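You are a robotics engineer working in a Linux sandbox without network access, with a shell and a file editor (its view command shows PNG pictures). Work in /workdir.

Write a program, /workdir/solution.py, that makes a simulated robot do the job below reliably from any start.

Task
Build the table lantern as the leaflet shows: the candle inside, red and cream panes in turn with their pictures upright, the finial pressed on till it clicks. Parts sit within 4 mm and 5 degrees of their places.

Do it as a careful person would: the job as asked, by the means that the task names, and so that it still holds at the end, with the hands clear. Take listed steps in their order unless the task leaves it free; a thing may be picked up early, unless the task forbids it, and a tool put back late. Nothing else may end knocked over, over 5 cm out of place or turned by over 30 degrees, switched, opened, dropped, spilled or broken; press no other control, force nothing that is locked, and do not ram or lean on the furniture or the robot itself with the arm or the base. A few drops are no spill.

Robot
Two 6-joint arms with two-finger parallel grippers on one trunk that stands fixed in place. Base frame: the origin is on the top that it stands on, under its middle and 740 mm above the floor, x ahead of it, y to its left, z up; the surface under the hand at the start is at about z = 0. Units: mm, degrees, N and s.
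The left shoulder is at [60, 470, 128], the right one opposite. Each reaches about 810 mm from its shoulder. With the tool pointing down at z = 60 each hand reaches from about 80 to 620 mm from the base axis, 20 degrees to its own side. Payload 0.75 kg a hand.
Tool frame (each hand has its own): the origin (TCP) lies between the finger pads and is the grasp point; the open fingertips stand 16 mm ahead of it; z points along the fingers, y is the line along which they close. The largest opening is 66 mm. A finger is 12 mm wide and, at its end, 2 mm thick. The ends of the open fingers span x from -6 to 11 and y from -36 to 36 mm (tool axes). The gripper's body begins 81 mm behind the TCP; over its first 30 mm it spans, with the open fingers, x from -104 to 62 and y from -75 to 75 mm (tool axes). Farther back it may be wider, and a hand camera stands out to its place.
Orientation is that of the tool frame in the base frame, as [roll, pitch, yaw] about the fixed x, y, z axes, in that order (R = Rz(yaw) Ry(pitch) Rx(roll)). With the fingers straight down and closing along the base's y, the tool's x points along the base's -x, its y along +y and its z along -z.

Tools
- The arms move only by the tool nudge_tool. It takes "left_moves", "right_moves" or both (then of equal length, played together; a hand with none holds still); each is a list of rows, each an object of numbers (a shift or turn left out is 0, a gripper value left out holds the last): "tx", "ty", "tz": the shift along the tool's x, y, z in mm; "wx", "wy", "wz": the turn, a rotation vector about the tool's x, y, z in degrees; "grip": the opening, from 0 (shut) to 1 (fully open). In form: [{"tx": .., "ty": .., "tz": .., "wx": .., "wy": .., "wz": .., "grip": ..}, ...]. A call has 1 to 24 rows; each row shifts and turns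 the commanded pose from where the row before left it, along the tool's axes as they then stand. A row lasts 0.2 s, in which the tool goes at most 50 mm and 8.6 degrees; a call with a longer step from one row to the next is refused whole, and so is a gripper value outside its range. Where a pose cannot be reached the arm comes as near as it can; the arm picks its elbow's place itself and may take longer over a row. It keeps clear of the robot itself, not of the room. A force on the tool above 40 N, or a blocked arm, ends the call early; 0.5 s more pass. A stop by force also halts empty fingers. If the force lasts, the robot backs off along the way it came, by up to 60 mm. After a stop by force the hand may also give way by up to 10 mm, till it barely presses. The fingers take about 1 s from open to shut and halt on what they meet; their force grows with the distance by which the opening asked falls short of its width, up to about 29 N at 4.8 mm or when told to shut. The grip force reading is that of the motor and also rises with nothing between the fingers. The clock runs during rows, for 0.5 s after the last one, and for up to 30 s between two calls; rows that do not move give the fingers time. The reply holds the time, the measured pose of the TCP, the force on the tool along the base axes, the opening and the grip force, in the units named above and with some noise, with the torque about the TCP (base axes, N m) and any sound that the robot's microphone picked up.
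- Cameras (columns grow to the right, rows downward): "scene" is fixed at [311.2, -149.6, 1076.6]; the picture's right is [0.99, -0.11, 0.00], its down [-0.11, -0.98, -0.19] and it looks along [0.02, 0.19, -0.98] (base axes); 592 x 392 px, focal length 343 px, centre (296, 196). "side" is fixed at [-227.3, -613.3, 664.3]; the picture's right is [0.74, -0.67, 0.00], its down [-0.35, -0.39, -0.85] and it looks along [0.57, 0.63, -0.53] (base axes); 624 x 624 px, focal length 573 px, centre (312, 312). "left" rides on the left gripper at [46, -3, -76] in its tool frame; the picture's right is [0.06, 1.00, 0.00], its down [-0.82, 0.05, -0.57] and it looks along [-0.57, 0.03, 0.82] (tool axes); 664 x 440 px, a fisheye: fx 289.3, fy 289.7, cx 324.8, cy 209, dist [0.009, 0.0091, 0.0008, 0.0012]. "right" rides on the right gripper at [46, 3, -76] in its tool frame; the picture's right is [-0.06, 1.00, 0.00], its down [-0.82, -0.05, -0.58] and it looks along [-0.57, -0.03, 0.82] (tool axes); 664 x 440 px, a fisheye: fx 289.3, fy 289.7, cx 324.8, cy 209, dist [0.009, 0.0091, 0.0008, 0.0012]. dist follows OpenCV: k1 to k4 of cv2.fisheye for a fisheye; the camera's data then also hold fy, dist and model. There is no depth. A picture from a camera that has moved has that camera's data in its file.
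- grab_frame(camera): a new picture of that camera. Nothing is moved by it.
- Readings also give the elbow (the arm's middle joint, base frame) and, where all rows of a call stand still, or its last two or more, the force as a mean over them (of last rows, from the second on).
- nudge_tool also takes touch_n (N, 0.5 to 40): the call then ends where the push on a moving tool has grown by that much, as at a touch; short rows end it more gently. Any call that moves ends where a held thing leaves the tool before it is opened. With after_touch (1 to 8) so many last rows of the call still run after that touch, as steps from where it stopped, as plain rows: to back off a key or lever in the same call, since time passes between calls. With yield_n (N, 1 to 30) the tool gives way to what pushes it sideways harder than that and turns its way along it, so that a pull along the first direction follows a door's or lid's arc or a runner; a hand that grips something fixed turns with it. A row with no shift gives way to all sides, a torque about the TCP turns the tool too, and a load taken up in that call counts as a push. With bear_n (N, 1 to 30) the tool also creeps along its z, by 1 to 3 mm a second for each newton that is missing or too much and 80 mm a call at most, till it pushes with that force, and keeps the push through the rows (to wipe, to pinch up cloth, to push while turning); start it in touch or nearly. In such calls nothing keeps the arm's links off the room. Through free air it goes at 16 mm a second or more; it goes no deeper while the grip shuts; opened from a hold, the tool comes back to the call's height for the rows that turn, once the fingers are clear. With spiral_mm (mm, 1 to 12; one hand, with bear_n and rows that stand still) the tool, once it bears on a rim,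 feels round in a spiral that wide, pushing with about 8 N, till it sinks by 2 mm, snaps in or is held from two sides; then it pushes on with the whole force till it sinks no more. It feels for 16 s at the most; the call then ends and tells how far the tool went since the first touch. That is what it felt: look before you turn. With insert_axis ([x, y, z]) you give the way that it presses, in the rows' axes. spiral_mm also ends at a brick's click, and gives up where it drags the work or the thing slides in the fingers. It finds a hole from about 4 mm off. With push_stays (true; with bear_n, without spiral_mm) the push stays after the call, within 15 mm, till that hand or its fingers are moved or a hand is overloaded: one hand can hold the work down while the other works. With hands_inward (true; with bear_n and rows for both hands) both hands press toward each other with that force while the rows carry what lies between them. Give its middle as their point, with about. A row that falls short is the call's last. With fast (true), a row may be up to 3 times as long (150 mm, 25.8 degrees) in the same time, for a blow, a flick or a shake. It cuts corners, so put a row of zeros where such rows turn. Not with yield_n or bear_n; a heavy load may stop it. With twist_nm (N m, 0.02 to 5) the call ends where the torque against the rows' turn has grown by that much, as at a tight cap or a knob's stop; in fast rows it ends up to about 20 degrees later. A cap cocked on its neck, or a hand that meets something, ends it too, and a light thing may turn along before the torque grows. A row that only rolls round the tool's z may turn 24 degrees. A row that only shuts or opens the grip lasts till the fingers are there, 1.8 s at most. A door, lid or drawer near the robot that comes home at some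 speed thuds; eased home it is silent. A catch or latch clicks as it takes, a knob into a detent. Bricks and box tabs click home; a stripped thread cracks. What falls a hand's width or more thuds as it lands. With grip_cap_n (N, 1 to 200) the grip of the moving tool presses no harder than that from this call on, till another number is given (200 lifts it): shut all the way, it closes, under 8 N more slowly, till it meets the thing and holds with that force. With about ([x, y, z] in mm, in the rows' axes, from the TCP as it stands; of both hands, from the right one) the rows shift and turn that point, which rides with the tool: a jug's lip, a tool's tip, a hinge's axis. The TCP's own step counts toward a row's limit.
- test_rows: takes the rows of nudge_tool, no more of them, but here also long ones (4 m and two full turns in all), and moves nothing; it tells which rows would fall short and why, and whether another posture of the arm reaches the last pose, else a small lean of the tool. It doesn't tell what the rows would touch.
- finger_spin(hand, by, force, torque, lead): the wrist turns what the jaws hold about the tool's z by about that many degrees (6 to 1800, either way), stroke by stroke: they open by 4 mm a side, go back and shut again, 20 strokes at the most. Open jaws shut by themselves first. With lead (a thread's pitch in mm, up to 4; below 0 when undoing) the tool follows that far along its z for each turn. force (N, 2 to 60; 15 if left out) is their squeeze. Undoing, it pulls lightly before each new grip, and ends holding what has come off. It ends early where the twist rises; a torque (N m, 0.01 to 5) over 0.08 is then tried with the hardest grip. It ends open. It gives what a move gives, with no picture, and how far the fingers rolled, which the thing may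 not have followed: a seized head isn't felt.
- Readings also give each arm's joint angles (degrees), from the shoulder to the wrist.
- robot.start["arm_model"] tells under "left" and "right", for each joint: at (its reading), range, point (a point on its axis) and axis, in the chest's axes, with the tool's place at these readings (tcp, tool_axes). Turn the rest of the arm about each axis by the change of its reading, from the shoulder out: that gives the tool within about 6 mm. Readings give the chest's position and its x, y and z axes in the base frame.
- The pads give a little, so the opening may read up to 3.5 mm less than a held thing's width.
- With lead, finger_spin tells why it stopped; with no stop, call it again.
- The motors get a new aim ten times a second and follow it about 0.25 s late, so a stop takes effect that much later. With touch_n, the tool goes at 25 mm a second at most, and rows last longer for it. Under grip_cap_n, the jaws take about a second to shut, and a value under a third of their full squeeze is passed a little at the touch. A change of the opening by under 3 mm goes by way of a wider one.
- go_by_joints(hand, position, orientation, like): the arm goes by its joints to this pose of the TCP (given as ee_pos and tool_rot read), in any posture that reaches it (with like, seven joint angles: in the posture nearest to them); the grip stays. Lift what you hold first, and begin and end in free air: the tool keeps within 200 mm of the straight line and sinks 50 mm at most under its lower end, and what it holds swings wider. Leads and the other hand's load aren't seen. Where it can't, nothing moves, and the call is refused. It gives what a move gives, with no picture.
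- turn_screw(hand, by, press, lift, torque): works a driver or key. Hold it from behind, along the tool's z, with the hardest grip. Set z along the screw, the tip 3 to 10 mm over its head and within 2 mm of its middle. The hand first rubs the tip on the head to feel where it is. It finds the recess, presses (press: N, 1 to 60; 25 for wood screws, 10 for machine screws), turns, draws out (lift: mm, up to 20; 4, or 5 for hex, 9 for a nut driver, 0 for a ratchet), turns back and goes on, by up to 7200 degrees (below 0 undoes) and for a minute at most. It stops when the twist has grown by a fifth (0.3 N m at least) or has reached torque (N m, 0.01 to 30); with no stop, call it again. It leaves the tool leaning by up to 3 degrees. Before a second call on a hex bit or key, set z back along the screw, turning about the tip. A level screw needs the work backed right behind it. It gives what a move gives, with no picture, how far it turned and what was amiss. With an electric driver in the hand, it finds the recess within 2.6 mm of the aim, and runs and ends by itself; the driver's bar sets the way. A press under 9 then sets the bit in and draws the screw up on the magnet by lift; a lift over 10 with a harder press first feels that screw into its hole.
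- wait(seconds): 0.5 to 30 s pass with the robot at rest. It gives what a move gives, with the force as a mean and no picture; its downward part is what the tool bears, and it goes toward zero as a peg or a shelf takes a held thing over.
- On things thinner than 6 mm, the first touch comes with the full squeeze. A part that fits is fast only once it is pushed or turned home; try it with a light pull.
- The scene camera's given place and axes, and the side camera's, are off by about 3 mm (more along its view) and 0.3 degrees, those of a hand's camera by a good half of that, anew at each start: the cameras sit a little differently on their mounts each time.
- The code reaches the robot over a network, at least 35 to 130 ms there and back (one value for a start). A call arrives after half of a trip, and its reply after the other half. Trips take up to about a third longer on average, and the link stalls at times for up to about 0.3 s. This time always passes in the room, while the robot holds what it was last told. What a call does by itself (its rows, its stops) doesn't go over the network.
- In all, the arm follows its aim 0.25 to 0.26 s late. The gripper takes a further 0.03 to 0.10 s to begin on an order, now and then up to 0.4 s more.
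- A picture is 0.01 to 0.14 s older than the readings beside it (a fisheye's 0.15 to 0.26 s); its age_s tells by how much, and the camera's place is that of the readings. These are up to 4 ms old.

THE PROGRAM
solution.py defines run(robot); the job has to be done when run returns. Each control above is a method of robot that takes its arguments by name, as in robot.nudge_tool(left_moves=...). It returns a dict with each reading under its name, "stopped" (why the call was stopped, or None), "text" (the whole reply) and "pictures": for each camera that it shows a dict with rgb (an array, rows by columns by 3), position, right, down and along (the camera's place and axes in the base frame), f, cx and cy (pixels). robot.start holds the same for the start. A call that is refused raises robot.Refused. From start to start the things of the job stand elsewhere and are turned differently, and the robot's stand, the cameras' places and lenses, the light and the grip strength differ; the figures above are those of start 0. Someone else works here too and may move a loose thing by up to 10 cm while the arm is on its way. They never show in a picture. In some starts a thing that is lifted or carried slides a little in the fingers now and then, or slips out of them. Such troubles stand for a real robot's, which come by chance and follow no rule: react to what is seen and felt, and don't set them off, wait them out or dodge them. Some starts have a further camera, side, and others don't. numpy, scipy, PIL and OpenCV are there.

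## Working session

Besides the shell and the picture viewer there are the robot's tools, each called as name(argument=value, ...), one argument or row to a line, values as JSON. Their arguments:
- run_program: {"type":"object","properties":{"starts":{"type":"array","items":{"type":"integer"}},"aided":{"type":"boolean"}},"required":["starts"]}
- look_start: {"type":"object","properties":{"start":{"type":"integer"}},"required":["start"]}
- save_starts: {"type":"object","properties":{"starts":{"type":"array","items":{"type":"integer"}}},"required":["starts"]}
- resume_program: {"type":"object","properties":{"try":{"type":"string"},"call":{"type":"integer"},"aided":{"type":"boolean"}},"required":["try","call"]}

Start 0 reads:
time: 0.0
left_ee_pos: [345.3, 356.8, 267.7]
left_tool_rot: [179.7, -0.6, -180.0]
left_contact_force: [-0.2, 0.0, 0.3]
left_wrist_torque: [0.02, 0.02, -0.01]
left_width: 66.0
left_finger_force: 0.1
left_joint angles: [21.7, -9.1, 0.0, 92.6, -0.1, 97.2, 21.6]
left_elbow: [71.3, 465.9, 433.9]
right_ee_pos: [289.2, 5.3, 215.0]
right_tool_rot: [-179.1, -0.5, -179.9]
right_contact_force: [1.1, 2.2, 0.8]
right_wrist_torque: [-0.05, 0.04, 0.0]
right_width: 66.0
right_finger_force: 0.0
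right_joint angles: [64.2, 45.6, 0.0, 20.9, 0.1, 114.5, 64.1]
right_elbow: [170.9, -239.1, 295.1]
chest position: [-0.1, -0.1, 128.1]
chest axes: [[1.0, 0.0, 0.0], [0.0, 1.0, 0.0], [0.0, 0.0, 1.0]]
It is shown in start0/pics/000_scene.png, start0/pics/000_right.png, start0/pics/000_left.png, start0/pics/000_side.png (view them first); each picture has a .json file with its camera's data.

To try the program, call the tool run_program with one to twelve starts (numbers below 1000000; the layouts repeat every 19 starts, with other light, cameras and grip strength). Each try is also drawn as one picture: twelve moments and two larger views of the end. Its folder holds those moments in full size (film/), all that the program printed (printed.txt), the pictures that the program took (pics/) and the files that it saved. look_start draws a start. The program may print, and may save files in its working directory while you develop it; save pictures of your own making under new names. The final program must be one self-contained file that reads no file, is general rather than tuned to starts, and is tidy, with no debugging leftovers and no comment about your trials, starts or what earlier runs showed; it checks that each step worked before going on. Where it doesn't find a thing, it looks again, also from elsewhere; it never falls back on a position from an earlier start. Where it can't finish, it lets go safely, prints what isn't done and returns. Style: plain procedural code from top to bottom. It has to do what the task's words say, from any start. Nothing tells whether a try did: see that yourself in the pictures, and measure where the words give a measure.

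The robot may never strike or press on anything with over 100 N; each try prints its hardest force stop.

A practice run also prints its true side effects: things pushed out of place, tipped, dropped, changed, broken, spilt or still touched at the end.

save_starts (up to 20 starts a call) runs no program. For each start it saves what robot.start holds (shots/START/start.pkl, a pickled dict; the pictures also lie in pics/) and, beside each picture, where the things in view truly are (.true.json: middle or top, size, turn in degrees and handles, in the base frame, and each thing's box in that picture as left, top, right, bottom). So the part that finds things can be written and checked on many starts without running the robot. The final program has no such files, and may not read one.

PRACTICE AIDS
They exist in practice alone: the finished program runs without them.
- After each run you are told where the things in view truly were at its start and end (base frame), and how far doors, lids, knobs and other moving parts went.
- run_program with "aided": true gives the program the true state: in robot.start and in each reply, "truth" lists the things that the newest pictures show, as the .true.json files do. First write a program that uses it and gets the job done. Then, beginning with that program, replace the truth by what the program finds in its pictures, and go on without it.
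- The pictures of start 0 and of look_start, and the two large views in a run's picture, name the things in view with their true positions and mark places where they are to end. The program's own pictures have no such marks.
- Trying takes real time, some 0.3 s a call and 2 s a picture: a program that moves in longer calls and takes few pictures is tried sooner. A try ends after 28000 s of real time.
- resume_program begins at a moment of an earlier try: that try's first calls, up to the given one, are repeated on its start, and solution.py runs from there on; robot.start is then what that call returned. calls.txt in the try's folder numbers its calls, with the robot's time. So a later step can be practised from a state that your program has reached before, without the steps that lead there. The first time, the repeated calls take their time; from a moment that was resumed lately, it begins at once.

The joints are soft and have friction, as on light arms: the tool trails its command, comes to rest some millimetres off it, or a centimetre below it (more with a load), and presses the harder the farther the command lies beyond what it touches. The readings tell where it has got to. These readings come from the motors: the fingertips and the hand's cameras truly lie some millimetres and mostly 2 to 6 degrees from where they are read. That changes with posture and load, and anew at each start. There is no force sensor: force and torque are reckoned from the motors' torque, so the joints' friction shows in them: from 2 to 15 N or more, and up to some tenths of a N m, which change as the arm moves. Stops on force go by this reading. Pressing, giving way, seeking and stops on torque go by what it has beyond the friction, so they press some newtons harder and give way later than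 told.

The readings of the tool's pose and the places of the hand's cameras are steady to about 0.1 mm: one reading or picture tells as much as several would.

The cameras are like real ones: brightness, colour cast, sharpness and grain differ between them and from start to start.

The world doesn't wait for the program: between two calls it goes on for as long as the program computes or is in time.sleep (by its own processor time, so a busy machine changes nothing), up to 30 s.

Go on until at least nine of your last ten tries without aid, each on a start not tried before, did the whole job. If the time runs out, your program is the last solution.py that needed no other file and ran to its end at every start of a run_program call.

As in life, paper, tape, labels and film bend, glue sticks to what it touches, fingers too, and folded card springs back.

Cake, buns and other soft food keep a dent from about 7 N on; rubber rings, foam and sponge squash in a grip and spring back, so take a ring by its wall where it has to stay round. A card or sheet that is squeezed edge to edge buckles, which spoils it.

```bash
cd /workdir; ls -laR . | head -50; nproc; python3 -V; pip list 2>/dev/null | head -80
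```

```text
.:
total 16
drwxr-xr-x  4 agent agent 4096 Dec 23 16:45 .
drwxr-xr-x 22 root  root  4096 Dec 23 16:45 ..
drwxr-xr-x  2 agent agent 4096 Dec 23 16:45 pics
drwxr-xr-x  3 agent agent 4096 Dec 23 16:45 start0

./pics:
total 8
drwxr-xr-x 2 agent agent 4096 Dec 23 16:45 .
drwxr-xr-x 4 agent agent 4096 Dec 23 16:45 ..

./start0:
total 12
drwxr-xr-x 3 agent agent 4096 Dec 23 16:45 .
drwxr-xr-x 4 agent agent 4096 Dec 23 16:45 ..
drwxr-xr-x 2 agent agent 4096 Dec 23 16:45 pics

./start0/pics:
total 1584
drwxr-xr-x 2 agent agent   4096 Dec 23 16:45 .
drwxr-xr-x 3 agent agent   4096 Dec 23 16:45 ..
-rw-r--r-- 1 agent agent    268 Jan  1  1970 000_left.json
-rw-r--r-- 1 agent agent 331595 Jan  1  1970 000_left.png
-rw-r--r-- 1 agent agent    266 Jan  1  1970 000_right.json
-rw-r--r-- 1 agent agent 402917 Jan  1  1970 000_right.png
-rw-r--r-- 1 agent agent    195 Jan  1  1970 000_scene.json
-rw-r--r-- 1 agent agent 367299 Jan  1  1970 000_scene.png
-rw-r--r-- 1 agent agent    196 Jan  1  1970 000_side.json
-rw-r--r-- 1 agent agent 491051 Jan  1  1970 000_side.png
2
Python 3.13.15
```

View /workdir/start0/pics/000_scene.png

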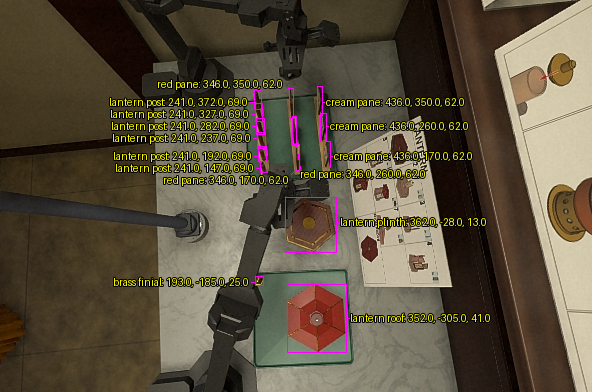

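View /workdir/start0/pics/000_right.png

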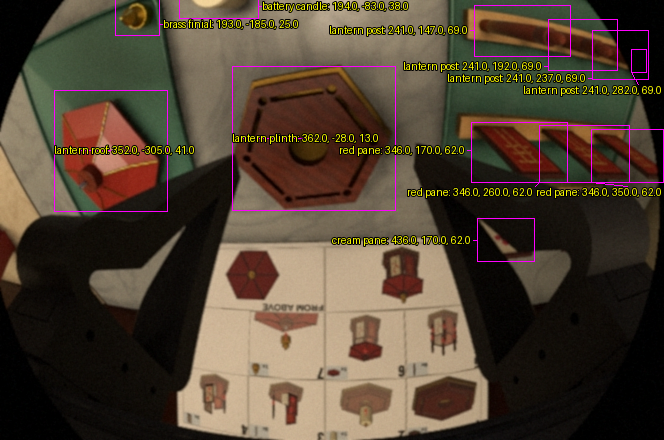

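View /workdir/start0/pics/000_left.png

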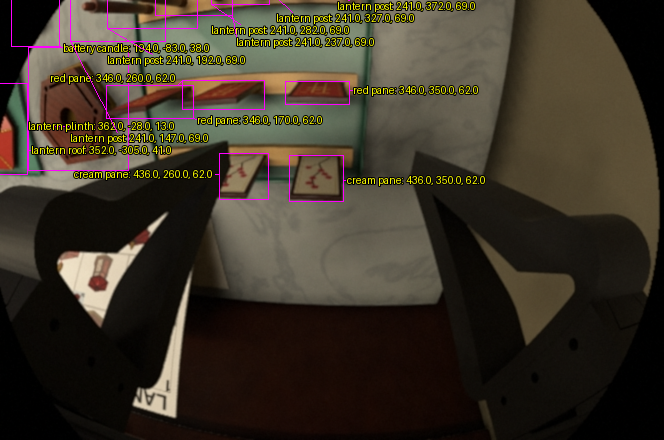

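View /workdir/start0/pics/000_side.png

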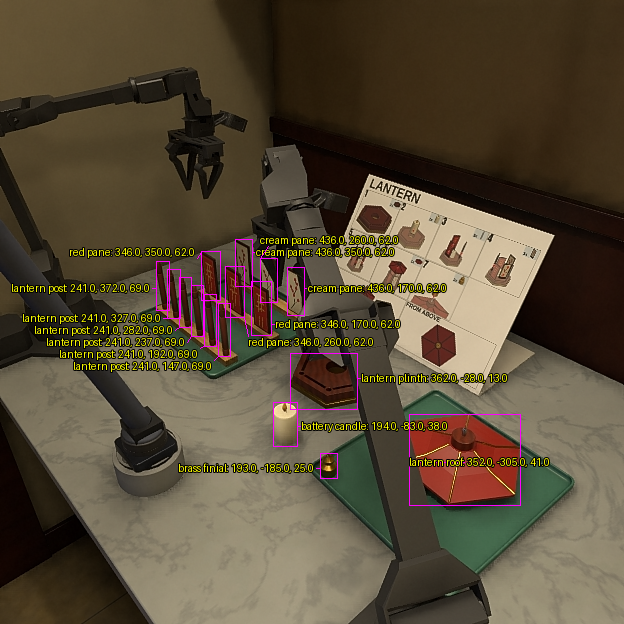

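save_starts(
  starts=[0,1,2,3,4,5,6,7,8,9,10,11,12,13,14,15,16,17,18],
)

```text
shots/0: start.pkl, pics/000_scene.true.json, pics/000_right.true.json, pics/000_left.true.json, pics/000_side.true.json
shots/1: start.pkl, pics/000_scene.true.json, pics/000_right.true.json, pics/000_left.true.json, pics/000_side.true.json
shots/2: start.pkl, pics/000_scene.true.json, pics/000_right.true.json, pics/000_left.true.json, pics/000_side.true.json
shots/3: start.pkl, pics/000_scene.true.json, pics/000_right.true.json, pics/000_left.true.json, pics/000_side.true.json
shots/4: start.pkl, pics/000_scene.true.json, pics/000_right.true.json, pics/000_left.true.json, pics/000_side.true.json
shots/5: start.pkl, pics/000_scene.true.json, pics/000_right.true.json, pics/000_left.true.json, pics/000_side.true.json
shots/6: start.pkl, pics/000_scene.true.json, pics/000_right.true.json, pics/000_left.true.json, pics/000_side.true.json
shots/7: start.pkl, pics/000_scene.true.json, pics/000_right.true.json, pics/000_left.true.json, pics/000_side.true.json
shots/8: start.pkl, pics/000_scene.true.json, pics/000_right.true.json, pics/000_left.true.json, pics/000_side.true.json
shots/9: start.pkl, pics/000_scene.true.json, pics/000_right.true.json, pics/000_left.true.json, pics/000_side.true.json
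shots/10: start.pkl, pics/000_scene.true.json, pics/000_right.true.json, pics/000_left.true.json, pics/000_side.true.json
shots/11: start.pkl, pics/000_scene.true.json, pics/000_right.true.json, pics/000_left.true.json, pics/000_side.true.json
shots/12: start.pkl, pics/000_scene.true.json, pics/000_right.true.json, pics/000_left.true.json, pics/000_side.true.json
shots/13: start.pkl, pics/000_scene.true.json, pics/000_right.true.json, pics/000_left.true.json, pics/000_side.true.json
shots/14: start.pkl, pics/000_scene.true.json, pics/000_right.true.json, pics/000_left.true.json, pics/000_side.true.json
shots/15: start.pkl, pics/000_scene.true.json, pics/000_right.true.json, pics/000_left.true.json, pics/000_side.true.json
shots/16: start.pkl, pics/000_scene.true.json, pics/000_right.true.json, pics/000_left.true.json, pics/000_side.true.json
shots/17: start.pkl, pics/000_scene.true.json, pics/000_right.true.json, pics/000_left.true.json, pics/000_side.true.json
shots/18: start.pkl, pics/000_scene.true.json, pics/000_right.true.json, pics/000_left.true.json, pics/000_side.true.json
```

```bash
cd /workdir; cat start0/pics/*.json; python3 -c "
import numpy, scipy, cv2, PIL; print(numpy.__version__, scipy.__version__, cv2.__version__, PIL.__version__)"; python3 -c "import matplotlib; print(matplotlib.__version__)"; free -g
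```

```text
{"position": [300.1, 353.9, 343.7], "right": [-0.0593, 0.9982, 0.007], "down": [0.8237, 0.0449, 0.5653], "along": [0.5639, 0.0394, -0.8249], "f": 289.3, "cx": 324.8, "cy": 209.0, "fy": 289.7, "dist": [0.009, 0.0091, 0.0008, 0.0012], "model": "fisheye", "age_s": 0.183}{"position": [243.8, 9.6, 290.9], "right": [0.057, 0.9982, -0.0159], "down": [0.8224, -0.0378, 0.5677], "along": [0.5661, -0.0454, -0.823], "f": 289.3, "cx": 324.8, "cy": 209.0, "fy": 289.7, "dist": [0.009, 0.0091, 0.0008, 0.0012], "model": "fisheye", "age_s": 0.17}{"position": [311.2, -149.6, 1076.6], "right": [0.9942, -0.1077, 0.0], "down": [-0.1057, -0.9758, -0.1912], "along": [0.0206, 0.19, -0.9816], "f": 343.0, "cx": 296.0, "cy": 196.0, "age_s": 0.053}{"position": [-227.3, -613.3, 664.3], "right": [0.743, -0.6693, 0.0], "down": [-0.3545, -0.3936, -0.8482], "along": [0.5677, 0.6302, -0.5297], "f": 572.9, "cx": 312.0, "cy": 312.0, "age_s": 0.033}2.3.5 1.16.1 4.12.0 12.3.0
               total        used        free      shared  buff/cache   available
Mem:               3           0           3           0           0           3
Swap:              0           0           0Traceback (most recent call last):
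  File "<string>", line 1, in <module>
    import matplotlib; print(matplotlib.__version__)
    ^^^^^^^^^^^^^^^^^
ModuleNotFoundError: No module named 'matplotlib'
```

```bash
cd /workdir; ls shots/0 shots/0/pics; cat shots/0/pics/000_scene.true.json; python3 -c "
import pickle
s=pickle.load(open('shots/0/start.pkl','rb'))
for k,v in s.items():
    if k=='pictures':
        for c,p in v.items(): print(c,{a:(b if a!='rgb' else b.shape) for a,b in p.items()})
    else: print(k,':',v)
"
```

```text
shots/0:
pics
start.pkl

shots/0/pics:
000_left.json
000_left.png
000_left.true.json
000_right.json
000_right.png
000_right.true.json
000_scene.json
000_scene.png
000_scene.true.json
000_side.json
000_side.png
000_side.true.json
{"time_s": 0.0, "things": [{"name": "lantern plinth", "centre": [362.0, -28.0, 13.0], "size": [176.0, 152.0, 26.0], "yaw": -86.0, "tilt": 0, "foot_top_z": [0.0, 26.0], "box": [285, 197, 336, 252]}, {"name": "battery candle", "centre": [194.0, -83.0, 38.0], "size": [38.0, 38.0, 75.0], "yaw": 151.0, "tilt": 0, "foot_top_z": [0.0, 75.0]}, {"name": "lantern post", "centre": [241.0, 372.0, 69.0], "size": [13.0, 13.0, 124.0], "yaw": -90.0, "tilt": 0, "foot_top_z": [7.0, 131.0], "box": [254, 90, 261, 109]}, {"name": "red pane", "centre": [346.0, 350.0, 62.0], "size": [50.0, 5.0, 113.0], "yaw": -90.0, "tilt": 0, "foot_top_z": [5.0, 118.0], "box": [289, 88, 293, 118]}, {"name": "lantern post", "centre": [241.0, 327.0, 69.0], "size": [13.0, 13.0, 124.0], "yaw": -90.0, "tilt": 0, "foot_top_z": [7.0, 131.0], "box": [255, 103, 262, 121]}, {"name": "cream pane", "centre": [436.0, 350.0, 62.0], "size": [50.0, 5.0, 113.0], "yaw": -90.0, "tilt": 0, "foot_top_z": [5.0, 118.0], "box": [317, 86, 322, 115]}, {"name": "lantern post", "centre": [241.0, 282.0, 69.0], "size": [13.0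, 13.0, 124.0], "yaw": -90.0, "tilt": 0, "foot_top_z": [7.0, 131.0], "box": [256, 118, 264, 134]}, {"name": "red pane", "centre": [346.0, 260.0, 62.0], "size": [50.0, 5.0, 113.0], "yaw": -90.0, "tilt": 0, "foot_top_z": [5.0, 118.0], "box": [292, 116, 296, 144]}, {"name": "lantern post", "centre": [241.0, 237.0, 69.0], "size": [13.0, 13.0, 124.0], "yaw": -90.0, "tilt": 0, "foot_top_z": [7.0, 131.0], "box": [257, 132, 265, 148]}, {"name": "cream pane", "centre": [436.0, 260.0, 62.0], "size": [50.0, 5.0, 113.0], "yaw": -90.0, "tilt": 0, "foot_top_z": [5.0, 118.0], "box": [320, 113, 326, 141]}, {"name": "lantern post", "centre": [241.0, 192.0, 69.0], "size": [13.0, 13.0, 124.0], "yaw": -90.0, "tilt": 0, "foot_top_z": [7.0, 131.0], "box": [258, 146, 266, 161]}, {"name": "red pane", "centre": [346.0, 170.0, 62.0], "size": [50.0, 5.0, 113.0], "yaw": -90.0, "tilt": 0, "foot_top_z": [5.0, 118.0], "box": [295, 144, 299, 170]}, {"name": "lantern post", "centre": [241.0, 147.0, 69.0], "size": [13.0, 13.0, 124.0], "yaw": -90.0, "tilt": 0, "foot_top_z": [7.0, 131.0], "box": [260, 161, 267, 172]}, {"name": "cream pane", "centre": [436.0, 170.0, 62.0], "size": [50.0, 5.0, 113.0], "yaw": -90.0, "tilt": 0, "foot_top_z": [5.0, 118.0], "box": [323, 141, 330, 167]}, {"name": "lantern roof", "centre": [352.0, -305.0, 41.0], "size": [192.0, 166.0, 71.0], "yaw": -93.0, "tilt": 0, "foot_top_z": [5.0, 76.0], "box": [287, 284, 346, 352]}, {"name": "brass finial", "centre": [193.0, -185.0, 25.0], "size": [26.0, 26.0, 39.0], "yaw": 65.0, "tilt": 0, "foot_top_z": [5.0, 44.0], "box": [255, 276, 263, 285]}]}stopped : None
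text : time: 0.0
left_ee_pos: [345.3, 356.8, 267.7]
left_tool_rot: [179.7, -0.6, -180.0]
left_contact_force: [-0.2, 0.0, 0.3]
left_wrist_torque: [0.02, 0.02, -0.01]
left_width: 66.0
left_finger_force: 0.1
left_joint angles: [21.7, -9.1, 0.0, 92.6, -0.1, 97.2, 21.6]
left_elbow: [71.3, 465.9, 433.9]
right_ee_pos: [289.2, 5.3, 215.0]
right_tool_rot: [-179.1, -0.5, -179.9]
right_contact_force: [1.1, 2.2, 0.8]
right_wrist_torque: [-0.05, 0.04, 0.0]
right_width: 66.0
right_finger_force: 0.0
right_joint angles: [64.2, 45.6, 0.0, 20.9, 0.1, 114.5, 64.1]
right_elbow: [170.9, -239.1, 295.1]
chest position: [-0.1, -0.1, 128.1]
chest axes: [[1.0, 0.0, 0.0], [0.0, 1.0, 0.0], [0.0, 0.0, 1.0]]
time : 0.0
left_ee_pos : [345.3, 356.8, 267.7]
left_tool_rot : [179.7, -0.6, -180.0]
left_contact_force : [-0.2, 0.0, 0.3]
left_wrist_torque : [0.02, 0.02, -0.01]
left_width : 66.0
left_finger_force : 0.1
left_joint angles : [21.7, -9.1, 0.0, 92.6, -0.1, 97.2, 21.6]
left_elbow : [71.3, 465.9, 433.9]
right_ee_pos : [289.2, 5.3, 215.0]
right_tool_rot : [-179.1, -0.5, -179.9]
right_contact_force : [1.1, 2.2, 0.8]
right_wrist_torque : [-0.05, 0.04, 0.0]
right_width : 66.0
right_finger_force : 0.0
right_joint angles : [64.2, 45.6, 0.0, 20.9, 0.1, 114.5, 64.1]
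right_elbow : [170.9, -239.1, 295.1]
chest position : [-0.1, -0.1, 128.1]
chest axes : [[1.0, 0.0, 0.0], [0.0, 1.0, 0.0], [0.0, 0.0, 1.0]]
scene {'position': array([ 311.2, -149.6, 1076.6]), 'right': array([ 0.9942, -0.1077,  0.    ]), 'down': array([-0.1057, -0.9758, -0.1912]), 'along': array([ 0.0206,  0.19  , -0.9816]), 'f': 343.0, 'cx': 296.0, 'cy': 196.0, 'age_s': 0.053, 'rgb': (392, 592, 3)}
right {'position': array([243.8,   9.6, 290.9]), 'right': array([ 0.057 ,  0.9982, -0.0159]), 'down': array([ 0.8224, -0.0378,  0.5677]), 'along': array([ 0.5661, -0.0454, -0.823 ]), 'f': 289.3, 'cx': 324.8, 'cy': 209.0, 'fy': 289.7, 'dist': array([0.009 , 0.0091, 0.0008, 0.0012]), 'model': 'fisheye', 'age_s': 0.17, 'rgb': (440, 664, 3)}
left {'position': array([300.1, 353.9, 343.7]), 'right': array([-0.0593,  0.9982,  0.007 ]), 'down': array([0.8237, 0.0449, 0.5653]), 'along': array([ 0.5639,  0.0394, -0.8249]), 'f': 289.3, 'cx': 324.8, 'cy': 209.0, 'fy': 289.7, 'dist': array([0.009 , 0.0091, 0.0008, 0.0012]), 'model': 'fisheye', 'age_s': 0.183, 'rgb': (440, 664, 3)}
side {'position': array([-227.3, -613.3,  664.3]), 'right': array([ 0.743 , -0.6693,  0.    ]), 'down': array([-0.3545, -0.3936, -0.8482]), 'along': array([ 0.5677,  0.6302, -0.5297]), 'f': 572.9, 'cx': 312.0, 'cy': 312.0, 'age_s': 0.033, 'rgb': (624, 624, 3)}
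arm_model : {'left': {'at': [21.7, -9.08, 0.0, 92.63, -0.07, 97.2, 21.63], 'range': [[-175.0, 175.0], [-104.0, 70.0], [0.0, 0.0], [2.0, 178.0], [-175.0, 175.0], [-105.0, 126.0], [-175.0, 175.0]], 'point': [[60.0, 470.0, -48.0], [60.0, 470.0, 0.0], [60.0, 470.0, 0.0], [70.6, 465.8, 305.7], [255.3, 392.3, 328.2], [347.6, 355.5, 339.4], [346.4, 356.2, 234.7]], 'axis': [[0.0, 0.0, -1.0], [0.3698, 0.9291, 0.0], [0.0, 0.0, 0.0], [0.3698, 0.9291, 0.0], [-0.9232, 0.3675, -0.1125], [0.3697, 0.9292, 0.0013], [0.0116, -0.006, 0.9999]], 'slides': [False, False, False, False, False, False, False], 'tcp': [345.3, 356.7, 139.7], 'tool_axes': [[-0.9999, 0.0004, 0.0108], [0.0005, 1.0, 0.006], [-0.0108, 0.006, -0.9999]]}, 'right': {'at': [64.22, 45.65, 0.0, 20.86, 0.09, 114.53, 64.07], 'range': [[-175.0, 175.0], [-104.0, 70.0], [0.0, 0.0], [2.0, 178.0], [-175.0, 175.0], [-105.0, 126.0], [-175.0, 175.0]], 'point': [[60.0, -470.0, -48.0], [60.0, -470.0, 0.0], [60.0, -470.0, 0.0], [171.4, -239.3, 167.2], [251.2, -74.2, 246.9], [291.0, 8.4, 286.8], [290.1, 6.8, 182.0]], 'axis': [[0.0, 0.0, 1.0], [-0.9005, 0.4349, 0.0], [0.0, 0.0, 0.0], [-0.9005, 0.4349, 0.0], [0.3988, 0.8259, 0.3986], [-0.9008, 0.4343, 0.0014], [-0.0091, -0.0157, -0.9998]], 'slides': [False, False, False, False, False, False, False], 'tcp': [289.3, 5.3, 87.0], 'tool_axes': [[-1.0, -0.0024, 0.0084], [-0.0025, 0.9999, -0.0157], [-0.0083, -0.0157, -0.9998]]}}
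```

```bash
cd /workdir; cat > /tmp/a.py <<'E'
import pickle,json,glob,cv2,numpy as np
ims=[];sides=[]
for i in range(19):
    s=pickle.load(open(f'shots/{i}/start.pkl','rb'))
    t=json.load(open(f'shots/{i}/pics/000_scene.true.json'))['things']
    print('==',i,list(s['pictures']), s['left_ee_pos'],s['right_ee_pos'],s['left_tool_rot'],s['right_tool_rot'], s['chest position'], s['arm_model']['left']['point'][1],s['arm_model']['right']['point'][1], s['pictures']['scene']['position'],s['pictures']['scene']['f'],s['pictures']['scene']['rgb'].shape, s['pictures']['left']['rgb'].shape)
    d={}
    for x in t: d.setdefault(x['name'],[]).append((x['centre'][0],x['centre'][1],x['yaw']))
    for k,v in d.items(): print('   ',k,[x['size'] for x in t if x['name']==k][0],[x['foot_top_z'] for x in t if x['name']==k][0],[tuple(int(a) for a in b) for b in v])
    ims.append(s['pictures']['scene']['rgb'])
E
python3 /tmp/a.py
```

```text
== 0 ['scene', 'right', 'left', 'side'] [345.3, 356.8, 267.7] [289.2, 5.3, 215.0] [179.7, -0.6, -180.0] [-179.1, -0.5, -179.9] [-0.1, -0.1, 128.1] [60.0, 470.0, 0.0] [60.0, -470.0, 0.0] [ 311.2 -149.6 1076.6] 343.0 (392, 592, 3) (440, 664, 3)
    lantern plinth [176.0, 152.0, 26.0] [0.0, 26.0] [(362, -28, -86)]
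    battery candle [38.0, 38.0, 75.0] [0.0, 75.0] [(194, -83, 151)]
    lantern post [13.0, 13.0, 124.0] [7.0, 131.0] [(241, 372, -90), (241, 327, -90), (241, 282, -90), (241, 237, -90), (241, 192, -90), (241, 147, -90)]
    red pane [50.0, 5.0, 113.0] [5.0, 118.0] [(346, 350, -90), (346, 260, -90), (346, 170, -90)]
    cream pane [50.0, 5.0, 113.0] [5.0, 118.0] [(436, 350, -90), (436, 260, -90), (436, 170, -90)]
    lantern roof [192.0, 166.0, 71.0] [5.0, 76.0] [(352, -305, -93)]
    brass finial [26.0, 26.0, 39.0] [5.0, 44.0] [(193, -185, 65)]
== 1 ['scene', 'right', 'left', 'side'] [338.8, 287.9, 297.2] [395.4, -470.5, 203.5] [179.5, -0.7, 179.9] [-179.9, -0.8, 179.9] [-0.2, -0.0, 128.0] [60.0, 470.0, 0.0] [60.0, -470.0, 0.0] [  60.6   33.  1084.5] 504.9 (392, 592, 3) (440, 664, 3)
    lantern plinth [176.0, 152.0, 26.0] [0.0, 26.0] [(329, -9, -79)]
    battery candle [38.0, 38.0, 75.0] [0.0, 75.0] [(139, -270, 69)]
    lantern post [13.0, 13.0, 124.0] [7.0, 131.0] [(241, 372, -90), (241, 327, -90), (241, 282, -90), (241, 237, -90), (241, 192, -90), (241, 147, -90)]
    red pane [50.0, 5.0, 113.0] [5.0, 118.0] [(346, 350, -90), (346, 260, -90), (346, 170, -90)]
    cream pane [50.0, 5.0, 113.0] [5.0, 118.0] [(436, 350, -90), (436, 260, -90), (436, 170, -90)]
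    lantern roof [192.0, 166.0, 71.0] [5.0, 76.0] [(320, -324, 123)]
    brass finial [26.0, 26.0, 39.0] [0.0, 39.0] [(456, -95, 2)]
== 2 ['scene', 'right', 'left', 'side'] [344.4, 348.7, 285.4] [395.4, -470.4, 203.1] [179.6, -0.7, 179.9] [-179.8, -0.8, -179.8] [-0.0, -0.0, 128.0] [60.0, 470.0, 0.0] [60.0, -470.0, 0.0] [-109.3   47.9 1047.2] 508.8 (392, 592, 3) (440, 664, 3)
    lantern plinth [176.0, 152.0, 26.0] [0.0, 26.0] [(356, 37, 84)]
    battery candle [38.0, 38.0, 75.0] [0.0, 75.0] [(235, 111, 91)]
    lantern post [13.0, 13.0, 124.0] [7.0, 131.0] [(241, 422, -90), (241, 377, -90), (241, 332, -90), (241, 287, -90), (241, 242, -90), (241, 197, -90)]
    red pane [50.0, 5.0, 113.0] [5.0, 118.0] [(346, 400, -90), (346, 310, -90), (346, 220, -90)]
    cream pane [50.0, 5.0, 113.0] [5.0, 118.0] [(436, 400, -90), (436, 310, -90), (436, 220, -90)]
    lantern roof [192.0, 166.0, 71.0] [5.0, 76.0] [(346, -262, -98)]
    brass finial [26.0, 26.0, 39.0] [5.0, 44.0] [(189, -346, -125)]
== 3 ['scene', 'right', 'left', 'side'] [312.0, 366.9, 303.5] [288.0, -16.5, 215.4] [179.6, -0.6, -180.0] [-179.2, -0.6, -179.8] [-0.1, 0.2, 127.7] [60.0, 470.0, 0.0] [60.0, -470.0, 0.0] [ -79.2  211.6 1028.7] 502.3 (392, 592, 3) (440, 664, 3)
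    lantern plinth [176.0, 152.0, 26.0] [0.0, 26.0] [(289, -9, -88)]
    battery candle [38.0, 38.0, 75.0] [0.0, 75.0] [(119, 41, 50)]
    lantern post [13.0, 13.0, 124.0] [7.0, 131.0] [(181, 363, -88), (182, 318, -88), (184, 273, -88), (185, 228, -88), (187, 183, -88), (189, 138, -88)]
    red pane [50.0, 5.0, 113.0] [5.0, 118.0] [(286, 345, -88), (290, 255, -88), (293, 165, -88)]
    cream pane [50.0, 5.0, 113.0] [5.0, 118.0] [(376, 348, -88), (379, 258, -88), (383, 168, -88)]
    lantern roof [192.0, 166.0, 71.0] [5.0, 76.0] [(285, -301, -46)]
    brass finial [26.0, 26.0, 39.0] [0.0, 39.0] [(119, -317, 167)]
== 4 ['scene', 'right', 'left', 'side'] [267.6, 322.0, 341.6] [395.6, -470.4, 203.6] [179.6, -0.5, -180.0] [-179.8, -0.8, 180.0] [-0.1, 0.0, 128.0] [60.0, 470.0, 0.0] [60.0, -470.0, 0.0] [ 373.8  -85.7 1118.4] 359.8 (392, 592, 3) (440, 664, 3)
    lantern plinth [176.0, 152.0, 26.0] [0.0, 26.0] [(367, 33, -64)]
    battery candle [38.0, 38.0, 75.0] [0.0, 75.0] [(164, 56, 98)]
    lantern post [13.0, 13.0, 124.0] [7.0, 131.0] [(291, 422, -90), (291, 377, -90), (291, 332, -90), (291, 287, -90), (291, 242, -90), (291, 197, -90)]
    red pane [50.0, 5.0, 113.0] [5.0, 118.0] [(396, 400, -90), (396, 310, -90), (396, 220, -90)]
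    cream pane [50.0, 5.0, 113.0] [5.0, 118.0] [(486, 400, -90), (486, 310, -90), (486, 220, -90)]
    lantern roof [192.0, 166.0, 71.0] [5.0, 76.0] [(425, -219, 100)]
    brass finial [26.0, 26.0, 39.0] [0.0, 39.0] [(201, -138, 74)]
== 5 ['scene', 'right', 'left', 'side'] [304.8, 332.2, 286.2] [395.2, -469.2, 203.0] [179.5, -0.6, 179.9] [179.9, -0.8, 179.9] [0.1, -0.1, 128.2] [60.0, 470.0, 0.0] [60.0, -470.0, 0.0] [ -40.4   79.9 1069.6] 460.2 (392, 592, 3) (440, 664, 3)
    lantern plinth [176.0, 152.0, 26.0] [0.0, 26.0] [(292, -24, -98)]
    battery candle [38.0, 38.0, 75.0] [0.0, 75.0] [(-4, -183, 149)]
    lantern post [13.0, 13.0, 124.0] [7.0, 131.0] [(191, 372, -90), (191, 327, -90), (191, 282, -90), (191, 237, -90), (191, 192, -90), (191, 147, -90)]
    red pane [50.0, 5.0, 113.0] [5.0, 118.0] [(296, 350, -90), (296, 260, -90), (296, 170, -90)]
    cream pane [50.0, 5.0, 113.0] [5.0, 118.0] [(386, 350, -90), (386, 260, -90), (386, 170, -90)]
    lantern roof [192.0, 166.0, 71.0] [5.0, 76.0] [(323, -280, -90)]
    brass finial [26.0, 26.0, 39.0] [0.0, 39.0] [(71, -139, 82)]
== 6 ['scene', 'right', 'left', 'side'] [294.3, 297.1, 303.3] [289.0, 0.7, 216.2] [179.5, -0.6, 179.9] [-179.1, -0.5, -179.8] [-0.2, 0.1, 128.0] [60.0, 470.0, 0.0] [60.0, -470.0, 0.0] [  39.6  -32.6 1070.4] 454.2 (392, 592, 3) (440, 664, 3)
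    lantern plinth [176.0, 152.0, 26.0] [0.0, 26.0] [(229, -12, -20)]
    battery candle [38.0, 38.0, 75.0] [0.0, 75.0] [(-12, -195, -121)]
    lantern post [13.0, 13.0, 124.0] [7.0, 131.0] [(191, 372, -90), (191, 327, -90), (191, 282, -90), (191, 237, -90), (191, 192, -90), (191, 147, -90)]
    red pane [50.0, 5.0, 113.0] [5.0, 118.0] [(296, 350, -90), (296, 260, -90), (296, 170, -90)]
    cream pane [50.0, 5.0, 113.0] [5.0, 118.0] [(386, 350, -90), (386, 260, -90), (386, 170, -90)]
    lantern roof [192.0, 166.0, 71.0] [5.0, 76.0] [(323, -280, -90)]
    brass finial [26.0, 26.0, 39.0] [5.0, 44.0] [(204, -281, 78)]
== 7 ['scene', 'right', 'left', 'side'] [338.8, 350.7, 322.6] [395.5, -469.9, 203.2] [179.6, -0.7, 180.0] [-179.8, -0.8, -179.9] [0.0, -0.0, 128.0] [60.0, 470.0, 0.0] [60.0, -470.0, 0.0] [ 115.4   60.  1120.6] 294.0 (392, 592, 3) (440, 664, 3)
    lantern plinth [176.0, 152.0, 26.0] [0.0, 26.0] [(252, -3, 174)]
    battery candle [38.0, 38.0, 75.0] [0.0, 75.0] [(53, -82, 32)]
    lantern post [13.0, 13.0, 124.0] [7.0, 131.0] [(141, 372, -90), (141, 327, -90), (141, 282, -90), (141, 237, -90), (141, 192, -90), (141, 147, -90)]
    red pane [50.0, 5.0, 113.0] [5.0, 118.0] [(246, 350, -90), (246, 260, -90), (246, 170, -90)]
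    cream pane [50.0, 5.0, 113.0] [5.0, 118.0] [(336, 350, -90), (336, 260, -90), (336, 170, -90)]
    lantern roof [192.0, 166.0, 71.0] [5.0, 76.0] [(273, -280, -90)]
    brass finial [26.0, 26.0, 39.0] [0.0, 39.0] [(20, -293, -38)]
== 8 ['scene', 'right', 'left', 'side'] [290.6, 300.8, 311.1] [288.3, 8.5, 218.8] [179.7, -0.4, 179.9] [-179.7, -0.2, -179.7] [0.0, 0.2, 128.1] [60.0, 470.0, 0.0] [60.0, -470.0, 0.0] [ -54.   -19.4 1056.5] 533.4 (392, 592, 3) (440, 664, 3)
    lantern plinth [176.0, 152.0, 26.0] [0.0, 26.0] [(260, -19, 1)]
    battery candle [38.0, 38.0, 75.0] [0.0, 75.0] [(90, -164, -127)]
    lantern post [13.0, 13.0, 124.0] [7.0, 131.0] [(166, 365, -88), (168, 320, -88), (169, 275, -88), (170, 230, -88), (171, 185, -88), (173, 140, -88)]
    red pane [50.0, 5.0, 113.0] [5.0, 118.0] [(272, 346, -88), (274, 256, -88), (277, 166, -88)]
    cream pane [50.0, 5.0, 113.0] [5.0, 118.0] [(362, 349, -88), (364, 259, -88), (367, 169, -88)]
    lantern roof [192.0, 166.0, 71.0] [5.0, 76.0] [(323, -280, -90)]
    brass finial [26.0, 26.0, 39.0] [0.0, 39.0] [(111, -299, -130)]
== 9 ['scene', 'right', 'left', 'side'] [290.1, 302.1, 306.3] [395.6, -469.3, 203.6] [179.5, -0.4, -180.0] [-179.9, -0.8, -179.7] [-0.0, -0.1, 128.1] [60.0, 470.0, 0.0] [60.0, -470.0, 0.0] [-165.1 -102.5 1072.8] 471.5 (392, 592, 3) (440, 664, 3)
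    lantern plinth [176.0, 152.0, 26.0] [0.0, 26.0] [(272, -28, -81)]
    battery candle [38.0, 38.0, 75.0] [0.0, 75.0] [(56, -157, -116)]
    lantern post [13.0, 13.0, 124.0] [7.0, 131.0] [(141, 372, -90), (141, 327, -90), (141, 282, -90), (141, 237, -90), (141, 192, -90), (141, 147, -90)]
    red pane [50.0, 5.0, 113.0] [5.0, 118.0] [(246, 350, -90), (246, 260, -90), (246, 170, -90)]
    cream pane [50.0, 5.0, 113.0] [5.0, 118.0] [(336, 350, -90), (336, 260, -90), (336, 170, -90)]
    lantern roof [192.0, 166.0, 71.0] [5.0, 76.0] [(273, -280, -90)]
    brass finial [26.0, 26.0, 39.0] [0.0, 39.0] [(81, -48, 145)]
== 10 ['scene', 'right', 'left', 'side'] [297.5, 417.1, 339.7] [289.0, -6.5, 215.9] [179.8, -0.7, -179.9] [-179.1, -0.5, -179.8] [-0.2, 0.1, 128.0] [60.0, 470.0, 0.0] [60.0, -470.0, 0.0] [ 302.   146.7 1469.2] 496.7 (392, 592, 3) (440, 664, 3)
    lantern plinth [176.0, 152.0, 26.0] [0.0, 26.0] [(385, 3, 87)]
    battery candle [38.0, 38.0, 75.0] [0.0, 75.0] [(122, -240, 74)]
    lantern post [13.0, 13.0, 124.0] [7.0, 131.0] [(241, 372, -90), (241, 327, -90), (241, 282, -90), (241, 237, -90), (241, 192, -90), (241, 147, -90)]
    red pane [50.0, 5.0, 113.0] [5.0, 118.0] [(346, 350, -90), (346, 260, -90), (346, 170, -90)]
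    cream pane [50.0, 5.0, 113.0] [5.0, 118.0] [(436, 350, -90), (436, 260, -90), (436, 170, -90)]
    lantern roof [192.0, 166.0, 71.0] [5.0, 76.0] [(375, -347, 179)]
    brass finial [26.0, 26.0, 39.0] [0.0, 39.0] [(158, 43, -41)]
== 11 ['scene', 'right', 'left', 'side'] [342.9, 465.8, 284.2] [395.6, -469.9, 203.2] [-180.0, -0.8, 180.0] [-179.9, -0.8, -179.7] [0.1, -0.2, 128.1] [60.0, 470.0, 0.0] [60.0, -470.0, 0.0] [ -15.6  -74.5 1103.4] 462.0 (392, 592, 3) (440, 664, 3)
    lantern plinth [176.0, 152.0, 26.0] [0.0, 26.0] [(173, 41, -29)]
    battery candle [38.0, 38.0, 75.0] [5.0, 80.0] [(239, -129, -109)]
    lantern post [13.0, 13.0, 124.0] [7.0, 131.0] [(241, 422, -90), (241, 377, -90), (241, 332, -90), (241, 287, -90), (241, 242, -90), (241, 197, -90)]
    red pane [50.0, 5.0, 113.0] [5.0, 118.0] [(346, 400, -90), (346, 310, -90), (346, 220, -90)]
    cream pane [50.0, 5.0, 113.0] [5.0, 118.0] [(436, 400, -90), (436, 310, -90), (436, 220, -90)]
    lantern roof [192.0, 166.0, 71.0] [5.0, 76.0] [(373, -230, -90)]
    brass finial [26.0, 26.0, 39.0] [0.0, 39.0] [(11, -154, 60)]
== 12 ['scene', 'right', 'left', 'side'] [353.9, 458.1, 247.1] [395.3, -469.2, 203.4] [179.9, -0.8, 180.0] [179.9, -0.8, 179.9] [-0.3, 0.1, 128.2] [60.0, 470.0, 0.0] [60.0, -470.0, 0.0] [  32.4   27.  1097.6] 457.7 (392, 592, 3) (440, 664, 3)
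    lantern plinth [176.0, 152.0, 26.0] [0.0, 26.0] [(356, 37, -92)]
    battery candle [38.0, 38.0, 75.0] [5.0, 80.0] [(204, -277, 103)]
    lantern post [13.0, 13.0, 124.0] [7.0, 131.0] [(241, 422, -90), (241, 377, -90), (241, 332, -90), (241, 287, -90), (241, 242, -90), (241, 197, -90)]
    red pane [50.0, 5.0, 113.0] [5.0, 118.0] [(346, 400, -90), (346, 310, -90), (346, 220, -90)]
    cream pane [50.0, 5.0, 113.0] [5.0, 118.0] [(436, 400, -90), (436, 310, -90), (436, 220, -90)]
    lantern roof [192.0, 166.0, 71.0] [5.0, 76.0] [(355, -248, -97)]
    brass finial [26.0, 26.0, 39.0] [0.0, 39.0] [(219, -55, 9)]
== 13 ['scene', 'right', 'left', 'side'] [395.1, 396.2, 264.3] [289.2, -1.7, 216.1] [179.7, -0.8, 179.9] [-179.1, -0.5, -179.8] [0.1, 0.0, 127.9] [60.0, 470.0, 0.0] [60.0, -470.0, 0.0] [ -28.8  119.3 1054.4] 445.0 (392, 592, 3) (440, 664, 3)
    lantern plinth [176.0, 152.0, 26.0] [0.0, 26.0] [(197, -17, 106)]
    battery candle [38.0, 38.0, 75.0] [0.0, 75.0] [(357, -7, 83)]
    lantern post [13.0, 13.0, 124.0] [7.0, 131.0] [(177, 367, -88), (178, 322, -88), (180, 277, -88), (181, 232, -88), (182, 187, -88), (183, 142, -88)]
    red pane [50.0, 5.0, 113.0] [5.0, 118.0] [(283, 348, -88), (285, 258, -88), (288, 168, -88)]
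    cream pane [50.0, 5.0, 113.0] [5.0, 118.0] [(373, 350, -88), (375, 260, -88), (378, 170, -88)]
    lantern roof [192.0, 166.0, 71.0] [5.0, 76.0] [(323, -280, -90)]
    brass finial [26.0, 26.0, 39.0] [0.0, 39.0] [(85, -242, 30)]
== 14 ['scene', 'right', 'left', 'side'] [313.1, 437.0, 265.1] [395.4, -469.0, 203.3] [179.8, -0.7, 180.0] [179.9, -0.8, -180.0] [-0.1, -0.1, 128.0] [60.0, 470.0, 0.0] [60.0, -470.0, 0.0] [  58.5  -12.5 1116.9] 457.4 (392, 592, 3) (440, 664, 3)
    lantern plinth [176.0, 152.0, 26.0] [0.0, 26.0] [(184, 33, -25)]
    battery candle [38.0, 38.0, 75.0] [0.0, 75.0] [(143, -148, 14)]
    lantern post [13.0, 13.0, 124.0] [7.0, 131.0] [(241, 422, -90), (241, 377, -90), (241, 332, -90), (241, 287, -90), (241, 242, -90), (241, 197, -90)]
    red pane [50.0, 5.0, 113.0] [5.0, 118.0] [(346, 400, -90), (346, 310, -90), (346, 220, -90)]
    cream pane [50.0, 5.0, 113.0] [5.0, 118.0] [(436, 400, -90), (436, 310, -90), (436, 220, -90)]
    lantern roof [192.0, 166.0, 71.0] [5.0, 76.0] [(373, -230, -90)]
    brass finial [26.0, 26.0, 39.0] [0.0, 39.0] [(388, 76, 88)]
== 15 ['scene', 'right', 'left', 'side'] [283.3, 409.2, 329.2] [395.3, -469.5, 203.1] [179.9, -0.7, -180.0] [180.0, -0.8, -179.7] [0.1, -0.0, 128.1] [60.0, 470.0, 0.0] [60.0, -470.0, 0.0] [ -75.3  -58.5 1083.7] 446.1 (392, 592, 3) (440, 664, 3)
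    lantern plinth [176.0, 152.0, 26.0] [0.0, 26.0] [(263, 35, 100)]
    battery candle [38.0, 38.0, 75.0] [5.0, 80.0] [(185, -327, 40)]
    lantern post [13.0, 13.0, 124.0] [7.0, 131.0] [(191, 422, -90), (191, 377, -90), (191, 332, -90), (191, 287, -90), (191, 242, -90), (191, 197, -90)]
    red pane [50.0, 5.0, 113.0] [5.0, 118.0] [(296, 400, -90), (296, 310, -90), (296, 220, -90)]
    cream pane [50.0, 5.0, 113.0] [5.0, 118.0] [(386, 400, -90), (386, 310, -90), (386, 220, -90)]
    lantern roof [192.0, 166.0, 71.0] [5.0, 76.0] [(327, -275, 86)]
    brass finial [26.0, 26.0, 39.0] [0.0, 39.0] [(96, -104, 140)]
== 16 ['scene', 'right', 'left', 'side'] [320.5, 319.7, 265.6] [288.6, -10.5, 215.8] [179.5, -0.7, 179.9] [-179.2, -0.5, -179.8] [-0.2, 0.2, 127.8] [60.0, 470.0, 0.0] [60.0, -470.0, 0.0] [ -57.8  157.2 1005. ] 497.3 (392, 592, 3) (440, 664, 3)
    lantern plinth [176.0, 152.0, 26.0] [0.0, 26.0] [(338, 37, -85)]
    battery candle [38.0, 38.0, 75.0] [0.0, 75.0] [(177, 47, 89)]
    lantern post [13.0, 13.0, 124.0] [7.0, 131.0] [(228, 416, -87), (230, 371, -87), (232, 326, -87), (234, 281, -87), (236, 236, -87), (238, 192, -87)]
    red pane [50.0, 5.0, 113.0] [5.0, 118.0] [(334, 399, -87), (338, 309, -87), (342, 219, -87)]
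    cream pane [50.0, 5.0, 113.0] [5.0, 118.0] [(423, 403, -87), (428, 313, -87), (432, 223, -87)]
    lantern roof [192.0, 166.0, 71.0] [5.0, 76.0] [(274, -213, -2)]
    brass finial [26.0, 26.0, 39.0] [5.0, 44.0] [(177, -323, 147)]
== 17 ['scene', 'right', 'left', 'side'] [303.1, 463.3, 276.0] [394.9, -470.0, 203.3] [179.9, -0.6, 180.0] [-179.9, -0.9, -179.8] [0.0, -0.1, 127.9] [60.0, 470.0, 0.0] [60.0, -470.0, 0.0] [ -37.   196.3 1089.5] 431.4 (392, 592, 3) (440, 664, 3)
    lantern plinth [176.0, 152.0, 26.0] [0.0, 26.0] [(186, 14, -175)]
    battery candle [38.0, 38.0, 75.0] [0.0, 75.0] [(348, 37, -66)]
    lantern post [13.0, 13.0, 124.0] [7.0, 131.0] [(191, 372, -90), (191, 327, -90), (191, 282, -90), (191, 237, -90), (191, 192, -90), (191, 147, -90)]
    red pane [50.0, 5.0, 113.0] [5.0, 118.0] [(296, 350, -90), (296, 260, -90), (296, 170, -90)]
    cream pane [50.0, 5.0, 113.0] [5.0, 118.0] [(386, 350, -90), (386, 260, -90), (386, 170, -90)]
    lantern roof [192.0, 166.0, 71.0] [5.0, 76.0] [(323, -280, -90)]
    brass finial [26.0, 26.0, 39.0] [0.0, 39.0] [(81, -129, 168)]
== 18 ['scene', 'right', 'left', 'side'] [308.1, 282.6, 321.4] [289.0, -6.1, 216.4] [179.5, -0.5, -180.0] [-179.1, -0.4, -179.8] [-0.0, 0.1, 128.0] [60.0, 470.0, 0.0] [60.0, -470.0, 0.0] [  20.2   83.5 1046.7] 482.1 (392, 592, 3) (440, 664, 3)
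    lantern plinth [176.0, 152.0, 26.0] [0.0, 26.0] [(255, -26, 79)]
    battery candle [38.0, 38.0, 75.0] [0.0, 75.0] [(134, -190, 10)]
    lantern post [13.0, 13.0, 124.0] [7.0, 131.0] [(241, 372, -90), (241, 327, -90), (241, 282, -90), (241, 237, -90), (241, 192, -90), (241, 147, -90)]
    red pane [50.0, 5.0, 113.0] [5.0, 118.0] [(346, 350, -90), (346, 260, -90), (346, 170, -90)]
    cream pane [50.0, 5.0, 113.0] [5.0, 118.0] [(436, 350, -90), (436, 260, -90), (436, 170, -90)]
    lantern roof [192.0, 166.0, 71.0] [5.0, 76.0] [(373, -280, -90)]
    brass finial [26.0, 26.0, 39.0] [5.0, 44.0] [(255, -288, -143)]
```

```bash
cd /workdir; mkdir -p v; cat > /tmp/a.py <<'E'
import pickle,json,glob,cv2,numpy as np
S=[pickle.load(open(f'shots/{i}/start.pkl','rb')) for i in range(19)]
def mont(ims,nc):
    while len(ims)%nc: ims.append(ims[0]*0)
    return np.vstack([np.hstack(ims[i:i+nc]) for i in range(0,len(ims),nc)])
for k,(a,b) in enumerate([(0,9),(9,19)]):
    cv2.imwrite(f'v/scene{k}.png',mont([s['pictures']['scene']['rgb'][:,:,::-1] for s in S[a:b]],3))
cv2.imwrite('v/side.png',mont([s['pictures']['side']['rgb'][:,:,::-1] for s in S[:6]],3))
im=S[0]['pictures']['side']['rgb'][160:410,320:570,::-1]
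cv2.imwrite('v/leaf.png',cv2.resize(im,None,fx=5,fy=5,interpolation=cv2.INTER_CUBIC))
E
python3 /tmp/a.py
```

```text
(no output)
```

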